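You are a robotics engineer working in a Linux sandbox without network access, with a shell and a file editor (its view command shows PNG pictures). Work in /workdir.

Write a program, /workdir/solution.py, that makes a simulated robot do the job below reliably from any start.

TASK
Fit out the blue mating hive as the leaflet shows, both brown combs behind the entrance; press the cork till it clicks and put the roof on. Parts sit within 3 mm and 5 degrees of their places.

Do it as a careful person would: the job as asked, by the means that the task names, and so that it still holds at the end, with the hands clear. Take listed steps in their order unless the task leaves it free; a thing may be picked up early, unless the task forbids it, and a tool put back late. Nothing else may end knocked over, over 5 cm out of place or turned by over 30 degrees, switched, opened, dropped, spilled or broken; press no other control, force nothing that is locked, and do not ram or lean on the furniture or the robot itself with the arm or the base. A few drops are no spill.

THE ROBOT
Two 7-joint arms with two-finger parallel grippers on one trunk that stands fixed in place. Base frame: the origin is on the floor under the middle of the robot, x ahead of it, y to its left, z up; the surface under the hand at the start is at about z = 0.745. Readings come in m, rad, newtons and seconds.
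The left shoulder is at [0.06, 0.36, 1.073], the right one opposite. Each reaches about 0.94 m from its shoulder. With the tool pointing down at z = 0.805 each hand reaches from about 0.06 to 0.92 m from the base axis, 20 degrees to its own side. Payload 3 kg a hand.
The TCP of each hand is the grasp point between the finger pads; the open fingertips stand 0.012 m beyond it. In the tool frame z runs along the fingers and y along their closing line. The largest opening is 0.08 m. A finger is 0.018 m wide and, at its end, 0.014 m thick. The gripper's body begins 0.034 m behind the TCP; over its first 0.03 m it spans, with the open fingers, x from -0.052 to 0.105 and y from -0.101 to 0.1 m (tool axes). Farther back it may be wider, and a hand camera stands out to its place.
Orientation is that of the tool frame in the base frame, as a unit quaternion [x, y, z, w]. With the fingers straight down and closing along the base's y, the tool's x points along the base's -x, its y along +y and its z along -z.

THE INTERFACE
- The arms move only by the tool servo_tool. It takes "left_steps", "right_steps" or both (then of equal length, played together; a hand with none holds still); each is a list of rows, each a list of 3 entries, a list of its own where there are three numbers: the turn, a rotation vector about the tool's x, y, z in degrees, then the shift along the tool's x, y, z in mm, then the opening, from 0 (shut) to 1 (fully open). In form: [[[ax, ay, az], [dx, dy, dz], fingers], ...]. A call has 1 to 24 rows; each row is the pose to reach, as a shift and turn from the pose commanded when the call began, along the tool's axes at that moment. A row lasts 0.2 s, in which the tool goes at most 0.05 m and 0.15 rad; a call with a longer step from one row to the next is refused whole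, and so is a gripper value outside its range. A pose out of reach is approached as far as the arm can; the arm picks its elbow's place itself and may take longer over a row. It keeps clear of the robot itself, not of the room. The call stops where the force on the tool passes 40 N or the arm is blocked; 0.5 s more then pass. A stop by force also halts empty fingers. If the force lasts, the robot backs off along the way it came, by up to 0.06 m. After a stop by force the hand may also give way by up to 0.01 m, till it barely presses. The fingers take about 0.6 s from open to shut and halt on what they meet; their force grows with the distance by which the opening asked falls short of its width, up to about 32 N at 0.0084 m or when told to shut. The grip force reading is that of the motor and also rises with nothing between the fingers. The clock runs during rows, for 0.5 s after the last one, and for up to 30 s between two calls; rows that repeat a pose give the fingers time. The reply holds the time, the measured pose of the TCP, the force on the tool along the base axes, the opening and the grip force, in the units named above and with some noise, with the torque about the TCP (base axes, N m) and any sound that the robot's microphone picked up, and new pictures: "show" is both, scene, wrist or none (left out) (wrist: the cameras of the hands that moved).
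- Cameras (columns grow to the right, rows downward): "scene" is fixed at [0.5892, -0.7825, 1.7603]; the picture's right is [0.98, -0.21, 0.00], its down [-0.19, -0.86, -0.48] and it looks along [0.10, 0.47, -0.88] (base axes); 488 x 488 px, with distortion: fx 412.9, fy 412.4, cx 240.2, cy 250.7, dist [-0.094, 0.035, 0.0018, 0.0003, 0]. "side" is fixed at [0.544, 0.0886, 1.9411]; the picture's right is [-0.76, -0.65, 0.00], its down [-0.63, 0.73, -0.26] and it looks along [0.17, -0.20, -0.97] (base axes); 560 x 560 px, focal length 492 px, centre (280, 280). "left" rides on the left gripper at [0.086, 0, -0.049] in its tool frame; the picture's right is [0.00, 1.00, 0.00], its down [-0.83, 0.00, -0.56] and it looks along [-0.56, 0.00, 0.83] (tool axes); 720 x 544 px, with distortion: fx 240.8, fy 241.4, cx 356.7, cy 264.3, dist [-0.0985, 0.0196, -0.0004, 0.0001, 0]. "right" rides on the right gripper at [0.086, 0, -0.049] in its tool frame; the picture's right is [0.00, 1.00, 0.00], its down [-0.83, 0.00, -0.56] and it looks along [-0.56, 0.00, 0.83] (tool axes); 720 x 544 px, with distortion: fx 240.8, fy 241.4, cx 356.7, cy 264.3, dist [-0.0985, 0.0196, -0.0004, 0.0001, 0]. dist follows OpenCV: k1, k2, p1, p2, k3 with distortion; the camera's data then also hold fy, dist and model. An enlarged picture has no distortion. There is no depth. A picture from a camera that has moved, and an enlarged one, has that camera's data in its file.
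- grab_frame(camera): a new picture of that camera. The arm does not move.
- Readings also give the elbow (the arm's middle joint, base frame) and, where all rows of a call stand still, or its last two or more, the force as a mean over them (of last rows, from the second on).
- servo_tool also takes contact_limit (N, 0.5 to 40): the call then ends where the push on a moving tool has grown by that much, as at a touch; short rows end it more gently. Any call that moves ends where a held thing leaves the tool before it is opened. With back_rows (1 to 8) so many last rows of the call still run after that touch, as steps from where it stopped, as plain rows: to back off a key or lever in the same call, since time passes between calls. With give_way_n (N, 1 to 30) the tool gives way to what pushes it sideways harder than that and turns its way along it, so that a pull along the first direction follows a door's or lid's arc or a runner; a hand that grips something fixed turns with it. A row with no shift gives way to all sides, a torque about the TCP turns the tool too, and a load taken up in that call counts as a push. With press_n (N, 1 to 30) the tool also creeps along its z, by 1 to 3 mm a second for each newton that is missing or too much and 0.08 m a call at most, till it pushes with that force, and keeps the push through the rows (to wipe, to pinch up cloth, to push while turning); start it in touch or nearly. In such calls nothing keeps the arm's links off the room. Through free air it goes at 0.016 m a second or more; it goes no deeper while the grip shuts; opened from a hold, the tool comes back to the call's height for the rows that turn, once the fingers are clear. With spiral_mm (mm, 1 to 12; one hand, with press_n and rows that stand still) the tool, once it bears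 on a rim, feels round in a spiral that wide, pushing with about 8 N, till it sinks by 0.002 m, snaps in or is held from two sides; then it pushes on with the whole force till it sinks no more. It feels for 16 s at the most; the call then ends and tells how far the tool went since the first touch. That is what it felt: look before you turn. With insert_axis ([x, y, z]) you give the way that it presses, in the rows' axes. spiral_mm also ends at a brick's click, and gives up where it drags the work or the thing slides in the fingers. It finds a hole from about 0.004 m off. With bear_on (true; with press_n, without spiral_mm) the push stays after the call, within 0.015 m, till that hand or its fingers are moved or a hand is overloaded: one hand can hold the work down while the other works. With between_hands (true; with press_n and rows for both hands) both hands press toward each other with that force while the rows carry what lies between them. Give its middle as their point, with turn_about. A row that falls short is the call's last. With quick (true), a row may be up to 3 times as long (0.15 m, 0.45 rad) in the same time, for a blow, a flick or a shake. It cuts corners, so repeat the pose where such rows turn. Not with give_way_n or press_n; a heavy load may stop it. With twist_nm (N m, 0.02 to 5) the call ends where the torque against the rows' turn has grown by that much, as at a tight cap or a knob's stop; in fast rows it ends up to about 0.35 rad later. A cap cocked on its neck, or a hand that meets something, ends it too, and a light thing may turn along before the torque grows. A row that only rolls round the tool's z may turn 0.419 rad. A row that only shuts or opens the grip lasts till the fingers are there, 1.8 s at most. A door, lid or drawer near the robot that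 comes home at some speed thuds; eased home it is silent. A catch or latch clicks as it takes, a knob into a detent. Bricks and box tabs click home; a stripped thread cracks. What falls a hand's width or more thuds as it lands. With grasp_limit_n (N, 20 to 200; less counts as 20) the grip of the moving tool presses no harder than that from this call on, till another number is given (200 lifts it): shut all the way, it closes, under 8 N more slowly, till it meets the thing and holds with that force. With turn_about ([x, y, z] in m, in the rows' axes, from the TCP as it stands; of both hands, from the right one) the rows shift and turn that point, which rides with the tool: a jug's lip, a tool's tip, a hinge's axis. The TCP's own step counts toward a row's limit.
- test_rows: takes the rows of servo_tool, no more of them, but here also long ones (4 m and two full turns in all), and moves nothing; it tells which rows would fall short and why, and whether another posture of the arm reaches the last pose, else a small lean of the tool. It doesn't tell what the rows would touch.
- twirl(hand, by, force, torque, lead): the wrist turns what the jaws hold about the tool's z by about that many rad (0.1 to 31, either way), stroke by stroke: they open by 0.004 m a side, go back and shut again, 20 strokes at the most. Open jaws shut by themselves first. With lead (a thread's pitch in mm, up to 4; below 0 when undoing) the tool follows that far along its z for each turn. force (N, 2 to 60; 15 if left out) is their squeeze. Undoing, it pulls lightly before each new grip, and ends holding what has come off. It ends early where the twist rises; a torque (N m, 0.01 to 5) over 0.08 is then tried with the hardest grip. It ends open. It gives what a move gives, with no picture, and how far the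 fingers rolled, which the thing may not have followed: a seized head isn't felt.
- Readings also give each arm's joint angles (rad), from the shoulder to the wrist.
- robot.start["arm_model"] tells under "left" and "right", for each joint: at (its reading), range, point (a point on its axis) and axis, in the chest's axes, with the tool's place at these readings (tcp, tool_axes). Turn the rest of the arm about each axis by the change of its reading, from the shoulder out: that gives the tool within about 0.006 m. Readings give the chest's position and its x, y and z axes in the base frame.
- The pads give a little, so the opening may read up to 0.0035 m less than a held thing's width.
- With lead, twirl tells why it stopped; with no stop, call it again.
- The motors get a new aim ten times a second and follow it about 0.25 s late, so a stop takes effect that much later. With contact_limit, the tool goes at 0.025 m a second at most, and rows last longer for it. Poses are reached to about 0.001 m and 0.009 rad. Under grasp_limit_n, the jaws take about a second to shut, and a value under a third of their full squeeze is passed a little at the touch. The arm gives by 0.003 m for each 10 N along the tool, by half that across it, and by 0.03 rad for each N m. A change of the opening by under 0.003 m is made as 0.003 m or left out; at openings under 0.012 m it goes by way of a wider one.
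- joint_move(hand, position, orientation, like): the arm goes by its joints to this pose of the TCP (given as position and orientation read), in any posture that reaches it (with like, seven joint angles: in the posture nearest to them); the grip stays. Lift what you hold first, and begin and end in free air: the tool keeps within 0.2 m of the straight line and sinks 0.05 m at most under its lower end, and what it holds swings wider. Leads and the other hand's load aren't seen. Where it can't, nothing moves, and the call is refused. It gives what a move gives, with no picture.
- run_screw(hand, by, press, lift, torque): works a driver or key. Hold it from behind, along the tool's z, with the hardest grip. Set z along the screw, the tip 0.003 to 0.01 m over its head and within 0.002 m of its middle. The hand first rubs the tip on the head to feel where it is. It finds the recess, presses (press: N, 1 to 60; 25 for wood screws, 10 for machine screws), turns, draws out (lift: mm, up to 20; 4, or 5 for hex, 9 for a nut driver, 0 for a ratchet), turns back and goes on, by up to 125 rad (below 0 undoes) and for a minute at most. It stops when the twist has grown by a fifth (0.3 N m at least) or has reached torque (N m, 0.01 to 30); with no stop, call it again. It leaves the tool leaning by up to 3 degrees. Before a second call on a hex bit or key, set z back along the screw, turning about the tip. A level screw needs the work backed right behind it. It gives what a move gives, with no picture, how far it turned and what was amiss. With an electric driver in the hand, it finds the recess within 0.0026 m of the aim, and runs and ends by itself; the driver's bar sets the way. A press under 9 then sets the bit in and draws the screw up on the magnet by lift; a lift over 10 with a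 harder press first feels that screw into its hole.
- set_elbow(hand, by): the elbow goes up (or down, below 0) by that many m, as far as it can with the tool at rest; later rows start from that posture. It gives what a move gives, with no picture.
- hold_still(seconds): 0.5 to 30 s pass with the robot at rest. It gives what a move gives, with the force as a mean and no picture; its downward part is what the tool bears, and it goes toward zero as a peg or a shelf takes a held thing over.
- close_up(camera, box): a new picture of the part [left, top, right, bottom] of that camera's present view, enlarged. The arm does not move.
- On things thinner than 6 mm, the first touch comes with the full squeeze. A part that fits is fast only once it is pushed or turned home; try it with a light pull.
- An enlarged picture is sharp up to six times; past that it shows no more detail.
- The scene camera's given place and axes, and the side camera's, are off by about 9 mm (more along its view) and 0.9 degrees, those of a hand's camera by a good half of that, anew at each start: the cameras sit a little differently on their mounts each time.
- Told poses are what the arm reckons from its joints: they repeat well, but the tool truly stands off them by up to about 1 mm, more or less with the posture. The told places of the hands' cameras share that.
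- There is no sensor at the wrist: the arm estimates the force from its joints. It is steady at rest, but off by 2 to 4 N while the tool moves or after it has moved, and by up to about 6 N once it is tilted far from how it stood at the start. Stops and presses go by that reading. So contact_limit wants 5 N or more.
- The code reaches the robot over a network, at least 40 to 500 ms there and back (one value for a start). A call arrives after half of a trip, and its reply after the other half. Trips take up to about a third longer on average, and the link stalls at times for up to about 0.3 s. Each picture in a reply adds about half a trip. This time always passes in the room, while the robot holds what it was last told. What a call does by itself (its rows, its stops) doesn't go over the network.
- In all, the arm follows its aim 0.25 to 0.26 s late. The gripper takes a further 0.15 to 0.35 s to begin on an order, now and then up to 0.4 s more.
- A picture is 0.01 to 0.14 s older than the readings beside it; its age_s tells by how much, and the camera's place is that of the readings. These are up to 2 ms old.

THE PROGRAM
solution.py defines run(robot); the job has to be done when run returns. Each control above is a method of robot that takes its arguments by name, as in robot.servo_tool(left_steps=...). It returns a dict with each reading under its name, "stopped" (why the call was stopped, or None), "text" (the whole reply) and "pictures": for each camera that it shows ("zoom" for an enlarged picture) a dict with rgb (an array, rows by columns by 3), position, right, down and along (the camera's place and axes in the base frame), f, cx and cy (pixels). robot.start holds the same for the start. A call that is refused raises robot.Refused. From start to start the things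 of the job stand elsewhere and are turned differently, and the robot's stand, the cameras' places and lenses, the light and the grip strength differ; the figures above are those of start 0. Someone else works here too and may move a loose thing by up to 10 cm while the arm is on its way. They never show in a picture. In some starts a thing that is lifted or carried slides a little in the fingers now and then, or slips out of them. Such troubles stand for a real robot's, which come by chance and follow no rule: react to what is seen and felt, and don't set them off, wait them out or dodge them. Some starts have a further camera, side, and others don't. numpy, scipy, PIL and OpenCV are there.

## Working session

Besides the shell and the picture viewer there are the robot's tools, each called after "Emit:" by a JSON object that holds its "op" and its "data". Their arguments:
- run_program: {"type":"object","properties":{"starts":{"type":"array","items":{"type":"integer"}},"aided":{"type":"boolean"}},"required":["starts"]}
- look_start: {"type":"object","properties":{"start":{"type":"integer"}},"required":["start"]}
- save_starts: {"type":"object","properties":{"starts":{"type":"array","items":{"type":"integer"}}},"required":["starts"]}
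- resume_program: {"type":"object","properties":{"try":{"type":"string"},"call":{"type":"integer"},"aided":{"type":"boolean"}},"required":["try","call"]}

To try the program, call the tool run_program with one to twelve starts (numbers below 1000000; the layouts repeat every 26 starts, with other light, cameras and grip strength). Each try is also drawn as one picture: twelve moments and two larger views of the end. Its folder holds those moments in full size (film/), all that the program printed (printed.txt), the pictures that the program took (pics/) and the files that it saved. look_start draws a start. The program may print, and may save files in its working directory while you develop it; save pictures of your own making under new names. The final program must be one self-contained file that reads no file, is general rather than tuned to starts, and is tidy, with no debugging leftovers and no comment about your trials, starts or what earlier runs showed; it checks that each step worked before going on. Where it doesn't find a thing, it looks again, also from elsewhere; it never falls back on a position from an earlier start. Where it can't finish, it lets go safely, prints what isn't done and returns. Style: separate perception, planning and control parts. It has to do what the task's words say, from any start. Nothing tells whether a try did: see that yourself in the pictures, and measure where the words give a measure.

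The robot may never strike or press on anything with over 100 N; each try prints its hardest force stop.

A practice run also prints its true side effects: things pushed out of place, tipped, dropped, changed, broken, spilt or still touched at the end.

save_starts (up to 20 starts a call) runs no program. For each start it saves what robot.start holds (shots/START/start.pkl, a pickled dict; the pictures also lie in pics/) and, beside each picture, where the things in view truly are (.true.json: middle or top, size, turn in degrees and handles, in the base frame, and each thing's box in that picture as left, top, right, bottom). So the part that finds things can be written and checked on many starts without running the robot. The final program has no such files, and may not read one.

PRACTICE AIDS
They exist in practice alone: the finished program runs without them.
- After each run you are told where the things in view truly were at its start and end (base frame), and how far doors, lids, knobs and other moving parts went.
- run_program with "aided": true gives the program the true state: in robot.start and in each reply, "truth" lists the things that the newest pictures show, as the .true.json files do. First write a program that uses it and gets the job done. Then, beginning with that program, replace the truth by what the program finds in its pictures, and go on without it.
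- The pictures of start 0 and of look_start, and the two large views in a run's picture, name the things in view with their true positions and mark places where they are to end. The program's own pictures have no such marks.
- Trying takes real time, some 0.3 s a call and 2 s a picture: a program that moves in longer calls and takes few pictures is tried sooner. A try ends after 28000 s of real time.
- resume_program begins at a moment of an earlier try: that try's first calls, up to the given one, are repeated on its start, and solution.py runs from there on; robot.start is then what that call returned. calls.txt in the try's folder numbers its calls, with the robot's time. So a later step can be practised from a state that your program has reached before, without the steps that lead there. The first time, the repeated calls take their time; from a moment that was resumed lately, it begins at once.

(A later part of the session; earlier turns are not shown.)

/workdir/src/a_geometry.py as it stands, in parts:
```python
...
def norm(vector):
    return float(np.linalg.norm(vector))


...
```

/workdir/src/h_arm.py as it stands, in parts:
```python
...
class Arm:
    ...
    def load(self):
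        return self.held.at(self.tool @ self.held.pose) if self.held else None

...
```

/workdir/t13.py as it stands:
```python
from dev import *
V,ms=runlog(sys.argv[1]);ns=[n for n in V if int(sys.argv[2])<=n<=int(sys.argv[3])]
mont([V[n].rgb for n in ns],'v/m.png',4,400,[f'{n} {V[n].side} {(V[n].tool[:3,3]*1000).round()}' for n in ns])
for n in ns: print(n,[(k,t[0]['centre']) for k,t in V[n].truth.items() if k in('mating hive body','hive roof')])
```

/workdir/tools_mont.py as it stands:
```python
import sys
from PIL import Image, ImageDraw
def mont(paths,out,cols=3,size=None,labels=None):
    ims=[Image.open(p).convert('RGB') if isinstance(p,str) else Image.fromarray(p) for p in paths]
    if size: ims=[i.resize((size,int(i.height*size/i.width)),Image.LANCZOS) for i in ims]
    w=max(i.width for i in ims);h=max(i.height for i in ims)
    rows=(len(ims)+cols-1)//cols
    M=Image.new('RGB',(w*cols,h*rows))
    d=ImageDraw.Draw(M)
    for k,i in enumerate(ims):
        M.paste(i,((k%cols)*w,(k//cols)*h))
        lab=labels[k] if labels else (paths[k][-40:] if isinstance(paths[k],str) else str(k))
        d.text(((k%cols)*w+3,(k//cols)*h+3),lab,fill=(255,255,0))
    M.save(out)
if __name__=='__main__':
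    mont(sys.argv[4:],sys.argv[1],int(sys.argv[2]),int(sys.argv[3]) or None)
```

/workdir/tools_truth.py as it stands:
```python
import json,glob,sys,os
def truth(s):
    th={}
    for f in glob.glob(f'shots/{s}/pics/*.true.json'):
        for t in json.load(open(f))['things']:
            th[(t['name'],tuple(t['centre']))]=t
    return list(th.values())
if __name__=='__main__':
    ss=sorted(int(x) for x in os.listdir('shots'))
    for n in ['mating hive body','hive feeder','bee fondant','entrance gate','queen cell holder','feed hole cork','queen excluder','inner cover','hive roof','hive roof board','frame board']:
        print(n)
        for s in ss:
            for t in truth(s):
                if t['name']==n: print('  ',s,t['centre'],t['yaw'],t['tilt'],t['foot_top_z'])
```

```bash
cd /workdir && cat src/j_skills.py src/k_job.py; cat t_log.py t_all.py mk.py mkres.py br.sh pr.sh
```

```text
# ======================================================================================
# Control, part 3: picking, inserting, pressing and dragging
# ======================================================================================

HIVE_TOP = TABLE + KINDS["hive"].solid.high[2]
SIDESTEPS = np.array([(0, 0, 0), (0, 0, 0), (0.8, 0.8, 0), (-0.8, -0.8, 0), (0.8, -0.8, 0), (-0.8, 0.8, 0)]) * MM
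PUSHES = (20, 30)   # N


class Hands:
    def __init__(self, scout):
        self.scout, self.mover, self.world = scout, scout.mover, scout.world

    def grip(self, arm, name, start, grasp):
        """Shut the jaws on a thing; start is the twin of its pose that the grasp refers to."""
        world = self.world
        twin = inverse(world[name].pose) @ start
        arm.opening = grasp.opening
        self.mover.travel(arm, start @ grasp.hold @ shift(z=-grasp.standoff))
        self.scout.sight(arm, name)
        tool = arm.aim_for(world[name].pose @ twin @ grasp.hold)
        world.unsure.add(name)
        self.mover.lower(arm, tool @ shift(z=-grasp.standoff), tool)
        arm.set_fingers(0, grasp_limit_n=min(KINDS[name].squeeze, grasp.squeeze))
        arm.held, arm.grasp = body_of(name, inverse(grasp.hold)), grasp
        if not arm.holding:
            self.let_go(arm)
            raise Setback(f"the jaws missed the {name}")
        world.unsure.discard(name)

    def let_go(self, arm):
        arm.held = None
        arm.set_fingers(max(arm.grasp.opening, arm.width + 4 * MM))
        back = arm.aim @ shift(z=-STANDOFF)
        arm.move(creep(arm.aim, back, 8 * MM) + line(back, self.mover.over(arm, moved(back, EZ * 45 * MM))))

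    def pick(self, name, leg):
        arm = leg.arm
        self.grip(arm, name, leg.start, leg.grasp)
        self.world.take(name)
        loose = moved(arm.aim, EZ * 20 * MM)
        arm.move(creep(arm.aim, loose, 5 * MM) + line(loose, self.mover.over(arm, loose)))

    def slide(self, name, leg):
        """Take a thing by its wall and slide it over the table to the leg's place."""
        arm, world = leg.arm, self.world
        self.grip(arm, name, leg.start, leg.grasp)
        hold = inverse(world[name].pose) @ arm.aim
        try:
            arm.feel([at @ hold for at in creep(world[name].pose, leg.where.seat, 5 * MM)], 20)
        finally:
            world.put(name, arm.tool @ inverse(hold))
            world.unsure.add(name)
            self.let_go(arm)

    def draw_out(self, name, leg):
        """Take a part out of a tight spot and set it down in the open."""
        arm = leg.arm
        self.grip(arm, name, leg.start, leg.grasp)
        self.world.take(name)
        arm.feel(creep(arm.aim, arm.aim @ shift(z=-leg.grasp.standoff), 4 * MM), 12)
        self.put_aside(arm)

    def put_aside(self, arm):
        """Set the part in the hand down on a roomy spot of the table."""
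        name = arm.held.name
        tool = plan_setting_down(Planner(self.world, self.mover.arms, name, LEAFLET[name]), arm)
        self.mover.travel(arm, tool)
        arm.feel(creep(arm.aim, tool, 4 * MM))
        self.world.put(name, arm.load.pose)
        self.world.unsure.add(name)
        self.let_go(arm)

    def tool_for(self, arm, where, height):
        """The tool's pose that has the part this far above its seat."""
        return moved(self.world.goal(where) @ inverse(arm.held.pose), EZ * height)

    def line_up(self, arm, where, height):
        """Bring the part to this height above its seat, and measure there how the two stand."""
        goal = self.tool_for(arm, where, height)
        if distance(goal, arm.aim) > 0.2 * MM:
            self.mover.lower(arm, goal)
        self.scout.take_aim(arm, where)

    def release_height(self, arm, where):
        """How far above the seat the fingers have room to open."""
        relief = Relief(self.world.without())
        rise = float(relief.gripper_rise(self.tool_for(arm, where, 0)[None], arm.grasp.opening, 1)[0])
        if rise > where.drop + 3 * MM:
            raise Setback(f"the {arm.held.name} has shifted in the fingers")
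        return rise + 1 * MM if rise > 1 * MM else max(rise, 0.4 * MM)

    def deliver(self, leg):
        """Carry the part in the hand to the leg's place, put it in and let go."""
        arm, where, name = leg.arm, leg.where, leg.arm.held.name
        self.mover.travel(arm, self.tool_for(arm, where, where.entry + 20 * MM))
        clear = HIVE_TOP + 12 * MM - body_of(name, self.world.goal(where)).corners[:, 2].min()
        if clear > where.entry + 25 * MM:
            self.line_up(arm, where, clear)
        for sidestep in SIDESTEPS:
            self.line_up(arm, where, where.entry + 6 * MM)
            if self.insert(arm, where, sidestep):
                self.world.put(name, self.world.goal(where))
                self.let_go(arm)
                return
        if where.base:
            self.world.unsure.add(self.world.root(where.base))
        raise Setback(f"the {name} did not go in")

    def insert(self, arm, where, sidestep):
        """One straight way down to the seat; tells whether the part got there or fell, and draws it back if not."""
        rise = self.release_height(arm, where)
        heights = np.unique(np.maximum([where.entry + 4 * MM, where.entry - 6 * MM, rise + 4 * MM, rise], rise))[::-1]
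        stops = [moved(arm.aim_for(self.tool_for(arm, where, height)), sidestep) for height in heights]
        arm.move(creep(arm.aim, stops[0], 2 * MM) + stops[:1])
        rows = []
        for start, end in zip(stops, stops[1:]):
            rows += creep(start, end, 1.5 * MM if start is stops[0] or end is stops[-1] else 5 * MM)
        arm.feel(rows)
        if not arm.holding or arm.tool[2, 3] - stops[-1][2, 3] < 2.5 * MM:
            return True
        arm.move(creep(arm.aim, at_least(arm.aim, stops[0][2, 3] + 2 * MM), 4 * MM))
        return False

    def touch(self, arm, tool, name):
        """Set the shut fingertips on a thing, as at this pose; tells whether they met it."""
        arm.opening, hold = 0, inverse(self.world[name].pose) @ tool
        self.mover.travel(arm, tool)
        self.scout.sight(arm, self.world.root(name))
        tool = pose(tool[:3, :3], (self.world[name].pose @ hold)[:3, 3])
        self.mover.lower(arm, moved(tool, EZ * 6 * MM))
        return arm.feel(creep(arm.aim, moved(tool, -EZ * 11 * MM), 1.2 * MM), 6)

    def press(self, name):
        """Press a part down into its seat with the shut fingertips."""
        body = self.world[name]
        top = np.r_[body.middle[:2], body.corners[:, 2].max()]
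        arm, tool = fingertip_pose(self.mover.arms, Relief(self.world.without()), top)
        if self.touch(arm, tool, name):
            for force in PUSHES:
                if not arm.clicked:
                    arm.bear_down([arm.aim] * 6, force)
            if not arm.clicked:
                arm.feel(creep(arm.aim, moved(arm.aim, -EZ * 6 * MM), 0.4 * MM), 8)
            arm.ease_off()
        self.mover.rise(arm)

    def drag(self, name):
        """Draw a thing that is out of reach nearer, with the shut fingertips pressed on its top."""
        arm, way = way_into_reach(self.mover.arms, self.world[name], 25 * MM)
        touched = self.touch(arm, plan_drag(self.world, arm, name, way), name)
        self.world.unsure.add(name)
        if touched:
            for share in (0, 0.5, 0.5):
                rows = creep(arm.aim, moved(arm.aim, share * way), 3 * MM)
                arm.bear_down(rows + rows[-1:] * 2, 8)
            self.world.put(name, moved(self.world[name].pose, way))
            arm.ease_off()
        self.mover.rise(arm)
# ======================================================================================
# The job: the leaflet's steps, each one checked
# ======================================================================================

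MOST_TRIES = 9


class Job:
    def __init__(self, robot):
        self.world = World()
        self.mover = Mover(robot, self.world)
        self.scout = Scout(self.mover)
        self.hands = Hands(self.scout)
        self.done = []
        self.failed = []        # grasps that came to nothing

    @property
    def loaded_arm(self):
        return next((arm for arm in self.mover.arms if arm.held), None)

    def refresh(self, name):
        """Find again whatever may have moved, and the part that is needed next."""
        world = self.world
        if name not in world.bodies and not self.loaded_arm:
            world.unsure.add(name)
        for other in SURVEY_ORDER:
            if other in world.unsure:
                self.scout.find(other)

    def make_room(self):
        """Slide the hive to where the arms can do the rest of the job better; tells whether there is such a place."""
        leg = plan_hive_move(self.world, self.mover.arms, self.failed)
        if leg:
            self.failed.append(leg.grasp)
            self.hands.slide("hive", leg)
        return leg is not None

    def dig_out(self, name):
        """Draw a part out of a tight spot, or lift away what hems it in; tells whether there is a way to."""
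        world, arms = self.world, self.mover.arms
        leg = plan_drawing_out(world, arms, name, self.failed)
        cost = leg.cost if leg else np.inf
        clearing = plan_clearing(world, arms, name, self.failed, cost) if cost > 4 else None
        if clearing:
            self.hands.pick(*clearing)
            self.hands.put_aside(clearing[1].arm)
        elif leg:
            self.failed.append(leg.grasp)
            self.hands.draw_out(name, leg)
        return bool(clearing or leg)

    def unblock(self, name, planner):
        """Move a part that no grasp can take to its place, or else the hive."""
        world = self.world
        loose = name not in world.bases and not KINDS[name].lid and np.isfinite(planner.endings.min())
        if way_into_reach(self.mover.arms, world[name])[1].any():
            self.hands.drag(name)
        elif loose and self.dig_out(name):
            return
        elif world.near_its_place(name):
            self.hands.press(name)
            world.unsure.add(name)
        elif not self.make_room():
            self.hands.drag(name)

    def carry(self, name):
        """Bring a part one leg nearer to its place."""
        if self.loaded_arm and self.loaded_arm.held.name != name:
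            self.hands.put_aside(self.loaded_arm)
        planner, arm = Planner(self.world, self.mover.arms, name, LEAFLET[name]), self.loaded_arm
        leg = planner.from_hand(arm) if arm else planner.from_table(self.failed)
        if leg is None:
            return self.hands.put_aside(arm) if arm else self.unblock(name, planner)
        if not arm:
            if KINDS[name].lid:
                self.scout.measure(leg.arm, "hive")
            self.failed.append(leg.grasp)
            self.hands.pick(name, leg)
        self.hands.deliver(leg)
        self.failed.clear()
        if leg.where.base:
            self.scout.check_seat(leg.arm, name, leg.where)
        else:
            self.world.unsure.add(name)

    def recover(self):
        """After a setback: note a part that was lost, and draw the hands up."""
        for arm in self.mover.arms:
            if arm.held and not arm.holding:
                self.world.put(arm.held.name, set_down(arm.held.solid, arm.load.pose, TABLE + BOARD))
                self.world.unsure.add(arm.held.name)
                arm.held = None
            self.mover.rise(arm)

    def is_seated(self, name):
        return self.world.bases.get(name) == LEAFLET[name].base and name not in self.world.unsure

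    def is_done(self, name):
        return self.is_seated(name) and (name != "cork" or any(arm.clicked for arm in self.mover.arms))

    def step(self, name):
        """Tells whether the part came to sit in its place."""
        if name in self.world.bodies and name not in self.world.bases and tilt_of(self.world[name].pose) > 15 * DEG:
            self.world.unsure.add(name)
        for arm in self.mover.arms:
            arm.clicked = False
        for _ in range(MOST_TRIES):
            try:
                self.refresh(name)
                if not self.is_seated(name):
                    self.carry(name)
                if self.is_seated(name) and not self.is_done(name):
                    self.hands.press(name)
            except Setback as setback:
                print(f"{name}: {setback}")
                self.recover()
            if self.is_done(name):
                return True
        return False

    def prepare(self):
        """See to it that the hive stands well."""
        for _ in range(MOST_TRIES):
            try:
                self.refresh("hive")
                self.make_room()
                return
            except Setback as setback:
                print(f"hive: {setback}")
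                self.recover()

    def run(self):
        self.scout.survey()
        self.prepare()
        for name in LEAFLET:
            if not self.step(name):
                break
            self.done.append(name)

    def finish(self):
        for arm in self.mover.arms:
            try:
                if arm.held:
                    self.hands.put_aside(arm)
                self.mover.park(arm)
            except Setback as setback:
                print(setback)
        missing = [name for name in LEAFLET if name not in self.done]
        print("Not done: " + ", ".join(missing) if missing else "The hive is fitted out.")


def run(robot):
    job = Job(robot)
    try:
        job.run()
    except Setback as setback:
        print(f"Stopped: {setback}")
    job.finish()
# ---- development tail: logs fits and saves overlays
import pickle,time,os,traceback
from PIL import Image
np.set_printoptions(suppress=True,linewidth=170,precision=2)
_J=[];_T0=time.time();_N=[0];_LOG=[];_JOB=[None];_TRUTH={}
_NAMES={'hive':'mating hive body','frame board':'frame board','roof board':'hive roof board','feeder':'hive feeder','fondant':'bee fondant','excluder':'queen excluder','gate':'entrance gate','inner cover':'inner cover','cell holder':'queen cell holder','cork':'feed hole cork','roof':'hive roof','brown':'brown comb frame','yellow':'yellow foundation frame'}
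def _p(*a): print(f'[{_N[0]} {time.time()-_T0:.0f}s]',*a,flush=True)
def _d(a,b,frame=None):
    R=np.eye(3) if frame is None else frame[:3,:3]
    return f'{((a[:3,3]-b[:3,3])@R*1000).round(1)} {(rotvec(a[:3,:3]@b[:3,:3].T)@R/DEG).round(1)}'
def _tr(name,T):
    r=_TRUTH.get(_NAMES[name if name in _NAMES else name.split()[0]])
    if not r: return ''
    m=apply(T,KINDS[name].solid.centre);t=min(r,key=lambda t:norm(m-t['centre']))
    return f" true{((m-t['centre'])*1000).round(1)} tilt {tilt_of(T)/DEG:.0f}/{t['tilt']}"
def _draw(tag,views,bodies,others):
    for k,view in enumerate(views):
        im=view.rgb.copy();n=0
        for b in bodies:
            s=outline(b,view,[o for o in list(bodies)+list(others) if o is not b and o.name!=b.name],700)
            if not len(s.local): continue
            px=view.project(apply(b.pose,s.local));off,w=find_edges(view,px,s,3);n+=len(px)
            for p,o,ww in zip(px,off,w):
                cv2.circle(im,tuple(int(round(a*16)) for a in (p-0.5)),14,(0,255,0) if abs(o)<1.5 and ww>0.3 else (255,0,255),-1,cv2.LINE_AA,4)
        if n or len(views)<3: Image.fromarray(im).save(f'o{view.number:03d}_{tag.replace(" ","")}.jpg',quality=85)
class _Spy:
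    def __init__(s,r): s._r=r;s.start=r.start;s.Refused=r.Refused
    def __getattr__(s,n):
        f=getattr(s._r,n)
        def g(**k):
            r=f(**k);_N[0]+=1
            if 'left_position' in r:_J.append((_N[0],n,r['time_s'],[(r[s+'_position'],r[s+'_orientation'],r[s+'_joint angles'],r[s+'_elbow'],r[s+'_width']) for s in('left','right')]))
            if r.get('truth'):
                tr=r['truth'];names={t['name'] for t in tr}
                for nm in names:_TRUTH[nm]=[t for t in tr if t['name']==nm]
            extra=[l for l in r['text'].split('\n') if 'joints allow' not in l and not l.startswith(('time_s','left_','right_','chest','Picture','picture','truth'))and l.strip()]
            if n=='servo_tool' and (r['stopped'] or extra):
                side='left' if 'left_steps' in k else 'right'
                _p('   reply',r['stopped'],' | '.join(extra)[:260],'F',np.array(r[side+'_ft_force']),'z %.1f'%(r[side+'_position'][2]*1000))
            return r
        return g
_look=Arm.look
def _look2(self,*a,**k):
    v=_look(self,*a,**k);v.number=_N[0];w=_JOB[0].world
    _LOG.append(dict(n=_N[0],side=self.side,rgb=cv2.imencode('.png',v.rgb)[1],position=v.told[:3,3],right=v.told[:3,0],down=v.told[:3,1],along=v.told[:3,2],f=v.focal,cx=v.centre[0],cy=v.centre[1],width=self.width,mount=self.mount.error.copy(),other=[(a.tool,a.width,a.held and (a.held.name,a.held.pose)) for a in _JOB[0].mover.arms if a is not self][0],held=self.held and (self.held.name,self.held.pose),world={n:b.pose for n,b in w.bodies.items()},bases=dict(w.bases),truth=dict(_TRUTH)))
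    return v
Arm.look=_look2
_fit=fit;_LAST=[None]
def fit(e,*a,**k):
    _fit(e,*a,**k)
    if _LAST[0] is None:_LAST[0]=e[0]
_follow=follow
def follow(world,name,views):
    old=world[name].pose;_LAST[0]=None;r=_follow(world,name,views);e=_LAST[0]
    _p('follow',name,r,f'{e.support:.2f}/{e.expected_worth:.0f}',_d(e.body.pose,old,old),_tr(name,e.body.pose))
    if len(views)<4:_draw('f'+name,views,[e.body],world.without(name))
    return r
_locate=locate
def locate(world,name,views):
    r=_locate(world,name,views)
    _p('locate',name,f'{r:.2f}',world.bases.get(name,''),(world[name].middle*1000).round() if r else '',f'yaw {yaw_of(world[name].pose)/DEG:.0f}' if r else '',_tr(name,world[name].pose) if r else '')
    if r and views[0].number>25:_draw('l'+name,views,[world[name]],world.without(name))
    return r
_fit_load=fit_load
def fit_load(load,tool,views,others):
    e=_fit_load(load,tool,views,others);_p('load',load.name,f'{e.support:.2f}/{e.expected_worth:.0f}',_d(e.body.pose,load.pose,tool),_tr(load.name,e.body.pose))
    _draw('h'+load.name,views,[e.body],others);return e
_pin=pin
def pin(view,body,others):
    _LAST[0]=None;r=_pin(view,body,others);_p('pin',f'{_LAST[0].support:.2f}',(view.mount.error[:3]/MM).round(1),(view.mount.error[3:]/DEG).round(2));return r
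_share=colour_share
def colour_share(body,views,others):
    r=_share(body,views,others);_p('share',body.name,f'{r:.2f}');return r
_fit_seated=fit_seated
def fit_seated(world,name,where,views):
    e=_fit_seated(world,name,where,views)
    if e:
        g=min(twins_of(name,world.goal(where)),key=lambda t:angle_between(t,e.body.pose));w,a=offset_of(name,e.body.pose,g)
        _p('SEAT',name,f'{e.support:.2f}/{e.expected_worth:.0f} off {w/MM:.1f}mm {a/DEG:.1f}deg',_d(e.body.pose,g,g),_tr(name,e.body.pose));_draw('s'+name,views,[e.body],world.without(name))
    return e
def _wrap(cls,name,before=None,after=None):
    f=getattr(cls,name)
    def g(self,*a,**k):
        if before:_p(name,before(self,*a))
        r=f(self,*a,**k)
        if after:_p(name,'->',after(self,r,*a))
        return r
    setattr(cls,name,g)
def _leg(l):
    if l is None: return 'NONE'
    t=l.start@l.grasp.hold;e=_JOB[0].world.goal(l.where)@l.grasp.hold
    return f'{l.arm.side[0]} c={l.cost:.1f} w={l.grasp.width/MM:.0f} tcp={(l.grasp.hold[:3,3]/MM).round().astype(int).tolist()} lean={lean_of(t)/DEG:.0f} hd={heading_of(t)/DEG:.0f} to {l.where.base} lean={lean_of(e)/DEG:.0f} hd={heading_of(e)/DEG:.0f}'
_wrap(Planner,'from_table',after=lambda s,r,*a:_leg(r));_wrap(Planner,'from_hand',after=lambda s,r,*a:_leg(r))
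_wrap(Scout,'calibrate',after=lambda s,r,arm,*a:f'{arm.side} {r} {(arm.mount.error[:3]*1000).round(1)} {(arm.mount.error[3:]/DEG).round(2)}'+_tr('hive',s.world['hive'].pose))
_wrap(Hands,'grip',after=lambda s,r,arm,*a:f'width {arm.width/MM:.1f} F {arm.force}')
_wrap(Hands,'insert',after=lambda s,r,arm,where,side:f'{r} above seat {_d(arm.load.pose,s.world.goal(where),s.world.goal(where))} F {arm.force}')
_wrap(Arm,'unwind',before=lambda a,t:f'{a.side} {a.joints}',after=lambda a,r,t:f'{a.joints}')
_wrap(Hands,'slide',before=lambda s,n,l:_leg(l)+f' {l.where.seat[:2,3]} {yaw_of(l.where.seat)/DEG:.0f}')
_wrap(Hands,'drag',before=lambda s,n:n);_wrap(Hands,'put_aside',before=lambda s,a:a.held.name)
_wrap(Hands,'press',after=lambda s,r,*a:[a.clicked for a in s.mover.arms]);_wrap(Hands,'draw_out',before=lambda s,n,l:f'c={l.cost:.1f} w={l.grasp.width/MM:.0f} lean={lean_of(l.start@l.grasp.hold)/DEG:.0f} hd={heading_of(l.start@l.grasp.hold)/DEG:.0f}')
_SNAPS={}
def _snap(job,name):
    w=job.world
    if name not in _SNAPS:
        st={k:v for k,v in job.mover.arms[0].robot.start.items() if k in('arm_model','chest axes','chest position')}
        st['pictures']={a.side:{k:(v.shape if k=='rgb' else v) for k,v in a.lens.items()} for a in job.mover.arms}
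        _SNAPS[name]=dict(n=_N[0],start=st,poses={n:b.pose for n,b in w.bodies.items()},bases=dict(w.bases),unsure=set(w.unsure),table=w.table,done=list(job.done),
          arms=[dict(error=a.mount.error.copy(),aim=a.aim,opening=a.opening,reply={k:v for k,v in a.reply.items() if k.startswith(a.side)}) for a in job.mover.arms])
        pickle.dump(_SNAPS,open('snaps.pkl','wb'))
    return '=========== '+name+' '+' '.join(str(a.joints[:3].round(1)) for a in job.mover.arms)
_wrap(Job,"step",before=_snap)
_init=Job.__init__
def _init2(self,robot):_init(self,robot);_JOB[0]=self
Job.__init__=_init2
_run=run
def run(robot):
    try:_run(_Spy(robot))
    except Exception: print(traceback.format_exc())
    finally:
        print('\n'*2500); pickle.dump(_LOG,open('log.pkl','wb'));pickle.dump(_J,open('joints.pkl','wb'));_p('end')
MOST_TRIES=5
def _all(self):
    self.scout.survey();self.prepare()
    for name in LEAFLET:
        if self.step(name): self.done.append(name)
        elif name in ('feeder','inner cover'): break
        else:
            if self.loaded_arm: self.hands.put_aside(self.loaded_arm)
            self.world.unsure.discard(name)
Job.run=_all
"""python3 mk.py STEP ...: builds solution.py with logs, doing only these steps (all if none)"""
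import sys,os
only=sys.argv[1:]
open('t_only.py','w').write(f'''
_only={only!r}
_step0=Job.step
Job.step=lambda self,name:_step0(self,name) if not _only or any(o in name for o in _only) else True
''')
os.system('python3 build.py t_all.py t_log.py t_only.py')
"""python3 mkres.py RUN STEP [LAST] [more tails]: builds solution.py to resume at that step"""
import sys,glob,pickle,base64,os,json
import numpy as np
run,step=sys.argv[1:3];last=sys.argv[3] if len(sys.argv)>3 else 'roof'
d=glob.glob(f'runs/{run}*')[0];s=pickle.load(open(d+'/snaps.pkl','rb'))[step]
def plain(x):
    if isinstance(x,dict): return {k:plain(v) for k,v in x.items()}
    if isinstance(x,(list,tuple,set)): return [plain(v) for v in x]
    if isinstance(x,np.ndarray): return x.tolist()
    if isinstance(x,np.generic): return x.item()
    return x
open('t_res.py','w').write(f'''
_S={plain(s)!r}
_N[0]=_S['n']
def _init3(self,robot):
    st=dict(_S['start'],text='')
    for a in _S['arms']: st.update(a['reply'])
    for p in st['pictures'].values(): p['rgb']=np.zeros(p['rgb'],np.uint8)
    robot.start=st;_init2(self,robot)
    for a,b in zip(self.mover.arms,_S['arms']): a.mount.error=np.array(b['error']);a.aim=np.array(b['aim']);a.opening=b['opening']
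    w=self.world;w.bodies={{n:body_of(n,np.array(T)) for n,T in _S['poses'].items()}};w.bases=dict(_S['bases']);w.unsure=set(_S['unsure']);self.done=list(_S['done']);w.mark_table()
    if 'table' in _S: w.table=np.array(_S['table'])
Job.__init__=_init3
Scout.survey=Job.prepare=lambda self:None
_names=list(LEAFLET);_todo=_names[_names.index({step!r}):_names.index({last!r})+1]
_step=Job.step
Job.step=lambda self,name:_step(self,name) if name in _todo else True
''')
os.system('python3 build.py t_all.py t_log.py t_res.py '+' '.join(sys.argv[4:]));print('resume',os.path.basename(d),'call',s['n'])
#!/bin/bash
# br.sh RUN: only the telling lines
./pr.sh $1 1 2000 ${2:-170} | grep -vE '\] (pin|share) |follow .* True|calibrate -> .* True|\] grip ->|^ *$|\] load .* 0\.[4-9]|^\[2[0-9] .*locate .* 0\.[5-9]|insert -> True|SEAT .* off [01]\.|step ====' 
#!/bin/bash
# pr.sh RUN [from] [count]
sed -E "s/stopped in row ([0-9]+) \((left|right) hand\): the force on the tool changed by as much as was asked; the commanded pose now lies on the row.s line, as far along as the tool got/touch@\1/g" runs/$1*/printed.txt | tail -n +${2:-1} | head -${3:-400} | cut -c1-${4:-190}
```

```bash
cd /workdir && ls runs/ && ls runs/019*/ | head -30 && sed -n 305,335p runs/019*/calls.txt | cut -c1-260; grep -n "cork" runs/019*/printed.txt | cut -c1-220 | tail -60
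```

```text
002_start0
003_start0
004_start12
005_start12
006_start12
007_start12
008_start0
008_start1
008_start2
008_start3
008_start4
008_start5
009_start10
009_start11
009_start12
009_start6
009_start7
009_start8
009_start9
010_start12
011_start12
012_start12
013_start12
014_start12
015_start12
016_start12
017_start9
018_start9
019_start8
calls.txt
film
film.png
joints.pkl
log.pkl
o027_fhive.jpg
o035_lhive.jpg
o037_lhive.jpg
o039_ffeeder.jpg
o045_fhive.jpg
o045_hfeeder.jpg
o047_hfeeder.jpg
o053_fhive.jpg
o053_sfeeder.jpg
o055_ffondant.jpg
o061_fhive.jpg
o061_hfondant.jpg
o062_hfondant.jpg
o067_fhive.jpg
o067_sfondant.jpg
o069_fexcluder.jpg
o075_fhive.jpg
o075_hexcluder.jpg
o076_hexcluder.jpg
o078_fhive.jpg
o078_hexcluder.jpg
o079_hexcluder.jpg
o084_fhive.jpg
o084_sexcluder.jpg
o086_fbrowncomb1.jpg
305 762.9 s close_up
306 766.6 s servo_tool
307 766.7 s close_up
308 769.2 s servo_tool
309 772.6 s servo_tool
310 773.8 s servo_tool
311 776.2 s servo_tool
312 776.3 s close_up
313 781.5 s servo_tool
314 783.9 s servo_tool
315 784.0 s close_up
316 789.5 s servo_tool
317 791.1 s servo_tool
318 792.3 s servo_tool
319 793.7 s servo_tool
320 795.9 s servo_tool
321 800.1 s servo_tool
322 800.2 s close_up
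323 803.7 s servo_tool
324 803.8 s close_up
325 807.6 s servo_tool
326 807.7 s close_up
327 813.6 s servo_tool
328 815.4 s servo_tool
329 816.5 s servo_tool
330 817.7 s servo_tool
331 819.9 s servo_tool
332 825.0 s servo_tool
333 825.1 s close_up
334 828.6 s servo_tool
335 828.7 s close_up
8:[24 79s] locate cork 0.79 frame board [ 734. -335.  794.] yaw -90  true[-0.9  0.4 -0.3] tilt 1/0
168:[246 1001s] follow cork True 0.92/568 [0.7 0.6 0.6] [ 1.   0.3 -0.5]  true[-0.6 -0.4  0.3] tilt 0/0
170:[249 1010s] put_aside cork
171:[259 1105s] locate cork 0.93  [ 720. -239.  759.] yaw 164  true[-0.6  0.4  0.6] tilt 0/0
194:[312 1358s] step =========== cork [ 0.9  0.6 -0.2] [-1.1  0.4  0.8]
196:[315 1367s] follow cork True 0.93/573 [-0.   0.4 -0.2] [-0.6 -0.2 -0.2]  true[-0.7 -0.1  0.4] tilt 1/0
197:cork: the jaws missed the cork
198:[324 1390s] locate cork 0.49  [ 781. -205.  761.] yaw -1  true[-1.5 -0.   0.8] tilt 7/90
200:[326 1395s] follow cork True 0.42/591 [ 2.3  0.4 -1.8] [ 0.5  0.9 -0.9]  true[ 1.2  0.1 -0.8] tilt 6/90
201:cork: the jaws missed the cork
202:[335 1415s] locate cork 0.46  [ 788. -201.  755.] yaw 2  true[ 3.   1.6 -5.2] tilt 13/90
204:[337 1420s] follow cork True 0.51/574 [ 0.4  0.1 -0.3] [ 0.6  0.9 -1.9]  true[ 3.6  1.6 -5.4] tilt 13/90
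208:[346 1450s] load cork 0.48/706 [-1.9 -0.2 -3.9] [-0.1 -9.4 -0. ]  true[-3.2  2.6 -3.5] tilt 10/102
213:[352 1469s] load cork 0.48/629 [ 1.8 -0.6 -0.7] [-0.   0.7 -0. ]  true[-2.4  0.7 -2.6] tilt 1/111
218:[358 1488s] load cork 0.52/603 [ 0.1  0.1 -0.4] [-0.5 -1.7 -0. ]  true[-1.9  1.  -1.9] tilt 3/110
223:[364 1503s] load cork 0.53/579 [ 1.1 -0.2 -0.8] [ 0.3 -0.9  0.1]  true[-1.1  0.9 -0.5] tilt 2/112
224:cork: the cork has shifted in the fingers
226:[369 1584s] load cork 0.52/447 [ 1.7 -0.5 -0.7] [0.3 1.2 0.2]  true[-0.7  0.3  0.8] tilt 2/113
227:[372 1596s] load cork 0.50/352 [ 0.2 -0.1 -0.3] [ 0.  -0.2  0.2]  true[-1.3  1.2  1.1] tilt 2/111
230:[377 1610s] load cork 0.49/332 [-0.1  0.   0.1] [ 0.1 -0.1  0.1]  true[-0.6  0.7  1. ] tilt 3/112
233:[382 1624s] load cork 0.52/285 [-0.2 -0.1 -0.1] [ 0.1 -0.4  0.1]  true[-1.   0.2  0.8] tilt 3/112
235:[387 1640s] load cork 0.51/284 [-0.2 -0.1 -0.2] [ 0.3 -0.7  0.2]  true[-0.9  0.3  0.9] tilt 3/112
236:cork: the right arm did not get there: out of reach
238:[392 1713s] load cork 0.52/273 [-0.2  0.1  0.1] [-0.3 -0.3 -0.1]  true[-0.2  0.2  0.8] tilt 3/113
239:[395 1726s] load cork 0.60/338 [-6.1 -0.2  4. ] [ 0.4 -9.5  0.2]  true[ 0.4 -0.5 -5.8] tilt 10/113
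240:cork: the right arm did not get there: out of reach
241:[397 1733s] put_aside cork
257:Not done: gate, cork
```

```bash
cd /workdir && cat dev.py t13.py | head -120; ls runs/019*/ | grep -v '^o[0-9]'; ls runs/019*/film
```

```text
"""development helpers: load the source parts, draw overlays, fit shape parameters"""
import glob,json,os,pickle,sys,time
from PIL import Image, ImageDraw
from tools_mont import mont
for _f in sorted(glob.glob('/workdir/src/*.py')): exec(compile(open(_f).read(),_f,'exec'))
from base import load
np.set_printoptions(suppress=True,linewidth=170,precision=3)
TOLD=pose(np.array([[0,1,0],[-0.8275,0,-0.5614],[-0.5614,0,0.8275]]).T,(0.08635,0,-0.0484))
def picview(path,mount,opening=0.08):
    v=View(load(path),mount)
    v.tool=v.told@inverse(TOLD)
    if opening is not None: v.robot_parts=[Body('gripper',gripper_solid(opening),v.tool)]
    return v
def draw(view,bodies,others=(),scale=1,edges=True,crop=False):
    im=cv2.resize(view.rgb,None,fx=scale,fy=scale,interpolation=cv2.INTER_CUBIC).copy();allp=[]
    for b in bodies:
        s=outline(b,view,[o for o in list(bodies)+list(others) if o is not b and o.name!=b.name],1500)
        if not len(s.local): continue
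        px=view.project(apply(b.pose,s.local));allp.append(px)
        off,w=find_edges(view,px,s,3)
        for p,o,ww in zip(px,off,w):
            c=(0,255,0) if abs(o)<1.3 and ww>0.3 else (255,0,255)
            cv2.circle(im,tuple(int(round(a*16)) for a in (p*scale-0.5)),12,c,-1,cv2.LINE_AA,4)
    if crop and allp:
        a=np.vstack(allp)*scale;lo=np.maximum(a.min(0)-20,0).astype(int);hi=(a.max(0)+20).astype(int);im=im[lo[1]:hi[1],lo[0]:hi[0]]
    return im
def show(T): return f'{(T[:3,3]*1000).round(1)} yaw {yaw_of(T)/DEG:.2f} tilt {tilt_of(T)/DEG:.2f}'
def showm(m): return f'{(m.error[:3]*1000).round(2)} {(m.error[3:]/DEG).round(3)}'
NAMES={'hive':'mating hive body','frame board':'frame board','roof board':'hive roof board','feeder':'hive feeder','fondant':'bee fondant','excluder':'queen excluder','gate':'entrance gate','inner cover':'inner cover','cell holder':'queen cell holder','cork':'feed hole cork','roof':'hive roof','brown':'brown comb frame','yellow':'yellow foundation frame'}
from tools_truth import truth
EXTRA={(1,'roof board'):(.773,.157,-73),(1,'frame board'):(.73,-.545,-90),(2,'roof board'):(.805,.155,-82),(4,'roof board'):(.772,.133,-85),(8,'roof board'):(.85,.27,-90),(8,'frame board'):(.78,-.445,-90),(9,'roof board'):(.791,.234,-87),(9,'frame board'):(.735,-.433,-87),(10,'frame board'):(.78,-.445,-90),(3,'frame board'):(.735,-.499,-91),(4,'frame board'):(.73,-.545,-90)}
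def true_of(s,name):
    r=[t for t in truth(s) if t['name']==NAMES[name if name in NAMES else name.split()[0]]]
    if not r: x,y,a=EXTRA[s,name];r=[dict(centre=[x,y,.79 if name=='frame board' else .751],yaw=a,tilt=0)]
    return r
def miss(s,name,T):
    m=apply(T,KINDS[name].solid.centre);t=min(true_of(s,name),key=lambda t:norm(m-t['centre']))
    per=360/KINDS[name].spins;dy=(np.arctan2(T[1,0],T[0,0])/DEG-t['yaw']+per/2)%per-per/2
    return (m-t['centre'])*1000,dy,tilt_of(T)/DEG-t['tilt']
def sm(s,name,T):
    d,y,t=miss(s,name,T);return f'({d[0]:.1f},{d[1]:.1f},{d[2]:.1f}|{y:.0f},{t:.0f})'
def survey_log(s):
    log=pickle.load(open(glob.glob(f'runs/00[89]_start{s}/log.pkl')[0],'rb'));ms={h:Mount((4*MM,4*MM,8*MM),.6*DEG) for h in('left','right')};V=[]
    for l in log:
        v=View(l,ms[l['side']]);v.robot_parts=[Body('gripper',gripper_solid(.08),v.told@inverse(CAMERA_ON_TOOL))];V.append(v)
    return V,ms
SS=(0,1,2,3,4,5,7,8,9,10)
def calibrated(s,cache={}):
    V,ms=survey_log(s);f=f'v/cal{s}.pkl'
    if not os.path.exists(f):
        t=true_of(s,'hive')[0];res={}
        for side,idx in(('right',(2,3,4)),('left',(7,8,9))):
            e=Estimate(body_of('hive',upright(*t['centre'][:2],TABLE,t['yaw']*DEG)@at_mm(0,12.5,0)),doubt(15,.05,.02,5))
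            for _ in range(3): fit([e],[V[i] for i in idx],(),(12,8,5,3,2,1.2,.7,.6),[ms[side]],200)
            res[side]=ms[side].error
        pickle.dump((res,e.body.pose),open(f,'wb'))
    res,T=pickle.load(open(f,'rb'))
    for k in ms: ms[k].error=res[k]
    return V,ms,body_of('hive',T)
def upright_truth(s,name):
    return [upright(*t['centre'],t['yaw']*DEG)@shift(*-KINDS[name].solid.centre) for t in true_of(s,name) if t['tilt']<5]
def known(s):
    return {n:body_of(n,T) for n,T in pickle.load(open(f'v/w{s}.pkl','rb')).items()}

def at_mm(x,y,z): return shift(x*MM,y*MM,z*MM)
class FakeRobot:
    def __init__(s,n): s.start=pickle.load(open(f'shots/{n}/start.pkl','rb'))
def fake_arms(n):
    r=FakeRobot(n);return [Arm(r,h) for h in('left','right')]
def showleg(l):
    if l is None: return 'NONE'
    t=l.start@l.grasp.hold
    return f'{l.arm.side[0]} c={l.cost:.1f} w={l.grasp.width/MM:.0f} tcp={(l.grasp.hold[:3,3]/MM).round().astype(int).tolist()} lean={lean_of(t)/DEG:.0f} hd={heading_of(t)/DEG:.0f} -> {l.where.base}'
def why(arm,name,at,relief,drop):
    G=grasps_of(KINDS[name]);tw=twins_of(name,at);T=(tw[:,None]@np.array([g.hold for g in G])).reshape(-1,4,4);G=G*len(tw)
    idx=np.flatnonzero(lean_of(T)<MOST_LEAN);rows=[]
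    if not len(idx):print('no lean');return
    hi=T[idx].copy();hi[:,2,3]=CARRY_LEVEL;ok=arm.chain.reaches(T[idx]);okh=arm.chain.reaches(hi)
    for i,a,b in zip(idx,ok,okh):
        g=G[i];f=relief.rise(T[i:i+1],finger_solid(round(g.opening/MM)).skin(3*MM),1)[0]+.5*MM;p=relief.rise(T[i:i+1],PALM.skin(11*MM),5)[0]+1.5*MM
        rows.append((max(f,p)+(not a)*.05+(not b)*.02,f'w{g.width/MM:.0f} tcp={(g.hold[:3,3]/MM).round().astype(int).tolist()} lean {lean_of(T[i])/DEG:.0f} hd {heading_of(T[i])/DEG:.0f} finger {f/MM:.1f} palm {p/MM:.1f} ik {a} {b}'))
    print(name,arm.side,len(idx),'span %.3f'%arm.chain.span(at[:3,3]));[print('    ',r[1]) for r in sorted(rows)[:3]]
def runlog(run):
    L=pickle.load(open(glob.glob(f'runs/{run}*/log.pkl')[0],'rb'));out={}
    for l in L:
        l['rgb']=cv2.imdecode(l['rgb'],cv2.IMREAD_UNCHANGED);out[l['n']]=l
    last={l['side']:l['mount'] for l in L};ms={}
    for h in last: ms[h]=Mount((4*MM,4*MM,8*MM),.6*DEG);ms[h].error=last[h].copy()
    V={}
    for n,l in out.items():
        v=View(l,ms[l['side']]);v.tool=v.told@inverse(CAMERA_ON_TOOL);v.robot_parts=[Body('gripper',gripper_solid(l['width']),v.tool)];v.number=n
        v.world=World();v.world.bodies={k:body_of(k,T) for k,T in l['world'].items()};v.world.bases=dict(l['bases'])
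        v.load=l['held'] and body_of(l['held'][0],v.tool@l['held'][1]);v.side=l['side'];v.arm_tool=v.tool
        if l.get('other'):
            t,wd,h=l['other'];v.robot_parts.append(Body('gripper',gripper_solid(wd),t))
            if h: v.load=body_of(h[0],t@h[1]);v.arm_tool=t
        if v.load: v.robot_parts.append(v.load)
        v.truth=l.get('truth');V[n]=v
    return V,ms
def fit_shape(build,params,items,mounts=(),free=None,reaches=(2,1.5,1,0.7,0.5,0.5),sd=2):
    """items: list of (Estimate, views, others); all share the solid build(**params)"""
    free=free or list(params);p0=dict(params);params=dict(params)
    for reach_mm in reaches:
        solid=build(**params);D=[]
        for k in free:
            q=dict(params);q[k]+=0.01;D.append((build(**q).points-solid.points)/0.01)
        D=np.array(D);n=len(free);size=n+6*len(items)+6*len(mounts);M=[];E=solid.points[solid.edge_ends];ab=E[:,1]-E[:,0]
        for i,(e,views,others) in enumerate(items):
            e.body.solid=solid
            for v in views:
                s=outline(e.body,v,others,600)
                if not len(s.local):continue
                reach=max(2.5,reach_mm*MM/v.pixel_size(e.body.middle));px=v.project(apply(e.body.pose,s.local))
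                off,w=find_edges(v,px,s,reach)
                t=np.clip(((s.local[:,None]-E[:,0])*ab).sum(2)/(ab**2).sum(1),0,1);k=np.linalg.norm(E[:,0]+t[...,None]*ab-s.local[:,None],axis=2).argmin(1)
                sh=t[np.arange(len(k)),k];en=solid.edge_ends[k]
                dl=D[:,en[:,0]]*(1-sh)[None,:,None]+D[:,en[:,1]]*sh[None,:,None]
                M.append((i,v,s,px+off[:,None]*s.normal,w,reach,dl))
        for it in range(5):
            N=np.zeros((size,size));g=np.zeros(size)
calls.txt
film
film.png
joints.pkl
log.pkl
pics
printed.txt
snaps.pkl
solution.py
00_0s.png
01_43s.png
02_103s.png
03_152s.png
04_214s.png
05_268s.png
06_369s.png
07_457s.png
08_638s.png
09_877s.png
10_973s.png
11_1102s.png
```

```bash
cd /workdir && python3 - <<'E'
import pickle,numpy as np
np.set_printoptions(suppress=True,linewidth=200,precision=3)
J=pickle.load(open('runs/019_start8/joints.pkl','rb'))
from scipy.spatial.transform import Rotation as R
for n,c,t,a in J:
    if 312<=n<=324:
        for s,x in zip('LR',a):
            print(n,c,round(t,1),s,np.array(x[0]),R.from_quat(x[1]).as_matrix()[:,2],np.array(x[2]),x[4])
E
sed -n 190,200p runs/019*/printed.txt | cut -c1-250; ls runs/019*/o31* runs/019*/o32*
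```

```text
313 servo_tool 781.5 L [0.62  0.62  1.112] [-0.002 -0.006 -1.   ] [ 0.321  0.272 -0.846  1.712  0.216  1.257 -0.576] 0.0226
313 servo_tool 781.5 R [ 0.624 -0.451  0.972] [ 0.124  0.695 -0.708] [-1.073  0.386  0.764  2.035  0.599  1.047 -2.089] 0.0326
314 servo_tool 783.9 L [0.62  0.62  1.112] [ 0.    -0.004 -1.   ] [ 0.321  0.269 -0.846  1.716  0.215  1.255 -0.574] 0.0226
314 servo_tool 783.9 R [ 0.717 -0.248  0.892] [ 0.076  0.249 -0.966] [-0.311  0.586  0.482  1.843 -0.026  0.667 -1.208] 0.0386
316 servo_tool 789.5 L [0.62  0.62  1.112] [ 0.    -0.004 -1.   ] [ 0.321  0.271 -0.846  1.714  0.215  1.255 -0.574] 0.0226
316 servo_tool 789.5 R [ 0.72  -0.246  0.788] [ 0.071  0.254 -0.965] [-0.253  0.796  0.414  1.796 -0.079  0.513 -1.204] 0.0386
317 servo_tool 791.1 L [0.62  0.62  1.112] [ 0.    -0.004 -1.   ] [ 0.321  0.271 -0.846  1.714  0.215  1.255 -0.574] 0.0226
317 servo_tool 791.1 R [ 0.72  -0.242  0.771] [ 0.069  0.252 -0.965] [-0.236  0.834  0.401  1.778 -0.087  0.492 -1.197] 0.0386
318 servo_tool 792.3 L [0.62  0.619 1.112] [ 0.    -0.004 -1.   ] [ 0.321  0.271 -0.845  1.714  0.215  1.255 -0.574] 0.0226
318 servo_tool 792.3 R [ 0.72  -0.242  0.771] [ 0.069  0.259 -0.963] [-0.243  0.838  0.408  1.775 -0.082  0.494 -1.204] 0.0
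319 servo_tool 793.7 L [0.62  0.619 1.112] [ 0.    -0.004 -1.   ] [ 0.321  0.271 -0.845  1.714  0.215  1.255 -0.574] 0.0226
319 servo_tool 793.7 R [ 0.72  -0.242  0.771] [ 0.069  0.259 -0.963] [-0.243  0.838  0.408  1.775 -0.082  0.494 -1.204] 0.0389
320 servo_tool 795.9 L [0.62  0.619 1.112] [-0.002 -0.004 -1.   ] [ 0.321  0.271 -0.845  1.714  0.215  1.257 -0.574] 0.0226
320 servo_tool 795.9 R [ 0.719 -0.25   0.892] [ 0.069  0.259 -0.963] [-0.325  0.593  0.492  1.834 -0.017  0.675 -1.21 ] 0.0389
321 servo_tool 800.1 L [0.62  0.619 1.112] [ 0.    -0.004 -1.   ] [ 0.319  0.271 -0.845  1.714  0.215  1.255 -0.574] 0.0226
321 servo_tool 800.1 R [ 0.751 -0.26   0.89 ] [-0.001  0.003 -1.   ] [ 0.166  0.658 -0.028  1.588  0.026  0.895  0.733] 0.0389
323 servo_tool 803.7 L [0.62  0.62  1.112] [ 0.    -0.004 -1.   ] [ 0.319  0.271 -0.845  1.714  0.215  1.255 -0.574] 0.0226
323 servo_tool 803.7 R [ 0.742 -0.207  0.891] [ 0.003 -0.005 -1.   ] [ 0.01   0.677  0.255  1.581 -0.208  0.909 -0.627] 0.0389
[307 1340s] load cell holder 0.70/769 [2.4 0.2 5.9] [-0.2 -3.6  0.1]  true[-2.1 -0.  -0.1] tilt 4/5
[309 1351s] insert -> True above seat [ 0.3 -0.3  0.3] [-0.2 -0.2 -0.1] F [0.7 1.8 0.1]
[312 1357s] follow hive True 0.77/122 [-0.2 -0.1  0.1] [ 0.1 -0.   0. ]  true[-1.  -0.1  0. ] tilt 0/0
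[312 1358s] SEAT cell holder 0.81/343 off 1.8mm 3.7deg [-0.5 -2.8 -1. ] [-3.7 -0.3 -0.9]  true[-1.1 -1.4 -0.1] tilt 4/0
[312 1358s] step =========== cork [ 0.9  0.6 -0.2] [-1.1  0.4  0.8]
[312 1358s] from_table -> r c=1.0 w=30 tcp=[0, -2, 27] lean=15 hd=75 to inner cover lean=15 hd=60
[315 1367s] follow cork True 0.93/573 [-0.   0.4 -0.2] [-0.6 -0.2 -0.2]  true[-0.7 -0.1  0.4] tilt 1/0
cork: the jaws missed the cork
[324 1390s] locate cork 0.49  [ 781. -205.  761.] yaw -1  true[-1.5 -0.   0.8] tilt 7/90
[324 1390s] from_table -> r c=0.9 w=30 tcp=[0, 2, 27] lean=9 hd=105 to inner cover lean=15 hd=60
[326 1395s] follow cork True 0.42/591 [ 2.3  0.4 -1.8] [ 0.5  0.9 -0.9]  true[ 1.2  0.1 -0.8] tilt 6/90
runs/019_start8/o312_fhive.jpg
runs/019_start8/o312_scellholder.jpg
runs/019_start8/o315_fcork.jpg
runs/019_start8/o322_lcork.jpg
runs/019_start8/o324_lcork.jpg
runs/019_start8/o326_fcork.jpg
```

```bash
cd /workdir && cat > solution.py <<'E'
import numpy as np
from scipy.spatial.transform import Rotation as R
def cork(r):
    return [(t['centre'],t['tilt']) for t in r.get('truth',[]) if 'cork' in t['name']]
def run(robot):
    print(robot.start['right_position'],cork(robot.start))
    goals=[(0.718,-0.249,0.86),(0.718,-0.249,0.83),(0.718,-0.2497,0.80),(0.72,-0.246,0.788),(0.72,-0.244,0.780),(0.72,-0.242,0.771)]
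    r=robot.grab_frame(camera='right');print(cork(r))
    r=robot.hold_still(seconds=0.5)
    for g in goals:
        p=np.array(r['right_position']);M=R.from_quat(r['right_orientation']).as_matrix()
        d=(np.array(g)-p)@M*1000;n=int(np.linalg.norm(d)/5)+1
        r=robot.servo_tool(right_steps=[[[0,0,0],(d*(k+1)/n).tolist(),0.485] for k in range(n)],contact_limit=8,show='wrist')
        print(r['right_position'],r['stopped'],r['right_ft_force'],cork(r))
    r=robot.servo_tool(right_steps=[[[0,0,0],[0,0,0],0]],grasp_limit_n=200,show='wrist')
    print(r['right_position'],r['right_width'],r['text'][-300:],cork(r))
E
```

```text
(no output)
```

Emit:
{"op": "resume_program", "data": {"try": "019_start8", "call": 315, "aided": true}}

```text
start 8: the program ran to its end; ended at 796 s after 9 calls; force stops 0; side effects: none; picture: runs/020_start8/film.png
truly, at the start (base frame, m): mating hive body middle [0.832, -0.11, 0.795], turned 107.0 degrees; yellow foundation frame middle [0.845, -0.426, 0.804], turned -90.0 degrees; brown comb frame middle [0.845, -0.555, 0.804], turned -90.0 degrees; brown comb frame middle [0.845, -0.383, 0.804], turned -90.0 degrees; yellow foundation frame middle [0.845, -0.469, 0.804], turned -90.0 degrees; yellow foundation frame middle [0.845, -0.512, 0.804], turned -90.0 degrees; queen excluder middle [0.845, -0.331, 0.799], turned -90.0 degrees; hive feeder middle [0.73, -0.563, 0.799], turned 5.0 degrees; bee fondant middle [0.676, -0.46, 0.79], turned 114.0 degrees; entrance gate middle [0.632, -0.392, 0.754], turned 173.0 degrees; inner cover middle [0.738, 0.255, 0.767], turned 75.0 degrees; queen cell holder middle [0.777, -0.432, 0.766], turned -134.0 degrees; hive roof middle [0.92, 0.27, 0.788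], turned -90.0 degrees; feed hole cork middle [0.735, -0.335, 0.794], turned -90.0 degrees
truly, at the end (base frame, m): mating hive body middle [0.702, -0.06, 0.795], turned 87.0 degrees; yellow foundation frame middle [0.691, -0.059, 0.799], turned -93.0 degrees; brown comb frame middle [0.687, -0.123, 0.799], turned 87.0 degrees; brown comb frame middle [0.69, -0.091, 0.799], turned -93.0 degrees; yellow foundation frame middle [0.686, -0.155, 0.799], turned -93.0 degrees; yellow foundation frame middle [0.691, -0.027, 0.799], turned -93.0 degrees; queen excluder middle [0.692, -0.008, 0.795], turned -93.0 degrees; hive feeder middle [0.693, 0.026, 0.795], turned -93.0 degrees; bee fondant middle [0.689, 0.03, 0.79], turned 87.0 degrees; entrance gate middle [0.712, -0.516, 0.762], turned -141.0 degrees; inner cover middle [0.689, -0.059, 0.849], turned 87.0 degrees; queen cell holder middle [0.686, -0.106, 0.838], turned -18.0 degrees; hive roof middle [0.919, 0.269, 0.788], turned -90.0 degrees; feed hole cork middle [0.773, -0.208, 0.758], turned -65.0 degrees; frame board middle [0.78, -0.445, 0.79], turned -90.0 degrees; walnut post middle [0.825, -0.11, 0.43], turned -90.0 degrees
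[0.7172, -0.2475, 0.8925] [([0.721, -0.239, 0.758], 0)]
[([0.721, -0.239, 0.758], 0)]
[0.7178, -0.2494, 0.8602] None [-1.5, 2.0, 2.5] [([0.721, -0.239, 0.758], 0)]
[0.7184, -0.2489, 0.829] None [-0.7, 0.9, 2.2] [([0.773, -0.208, 0.758], 0)]
[0.7175, -0.2494, 0.8006] None [-1.4, 1.4, 1.1] [([0.773, -0.208, 0.758], 0)]
[0.7202, -0.2455, 0.7876] None [-1.3, 0.6, 1.8] [([0.773, -0.208, 0.758], 0)]
[0.7192, -0.2445, 0.78] None [0.1, 1.3, 1.8] [([0.773, -0.208, 0.758], 0)]
[0.7201, -0.2416, 0.7712] None [-2.0, 1.0, 2.1] [([0.773, -0.208, 0.758], 0)]
[0.7201, -0.2416, 0.7713] 0.0 0
right_finger_force: 24.1
right_joint angles: [-0.232, 0.834, 0.4, 1.78, -0.094, 0.485, -1.201]
right_elbow: [0.345, -0.3939, 1.2291]
right joints allow a turn about the tool's z of: [3.84, -2.967]
chest position: [-0.0001, 0.0, 1.073]
chest axes: [[1.0, 0.0, 0.0], [0.0, 1.0, 0.0], [0.0, 0.0, 1.0]] [([0.773, -0.208, 0.758], 0)]
```

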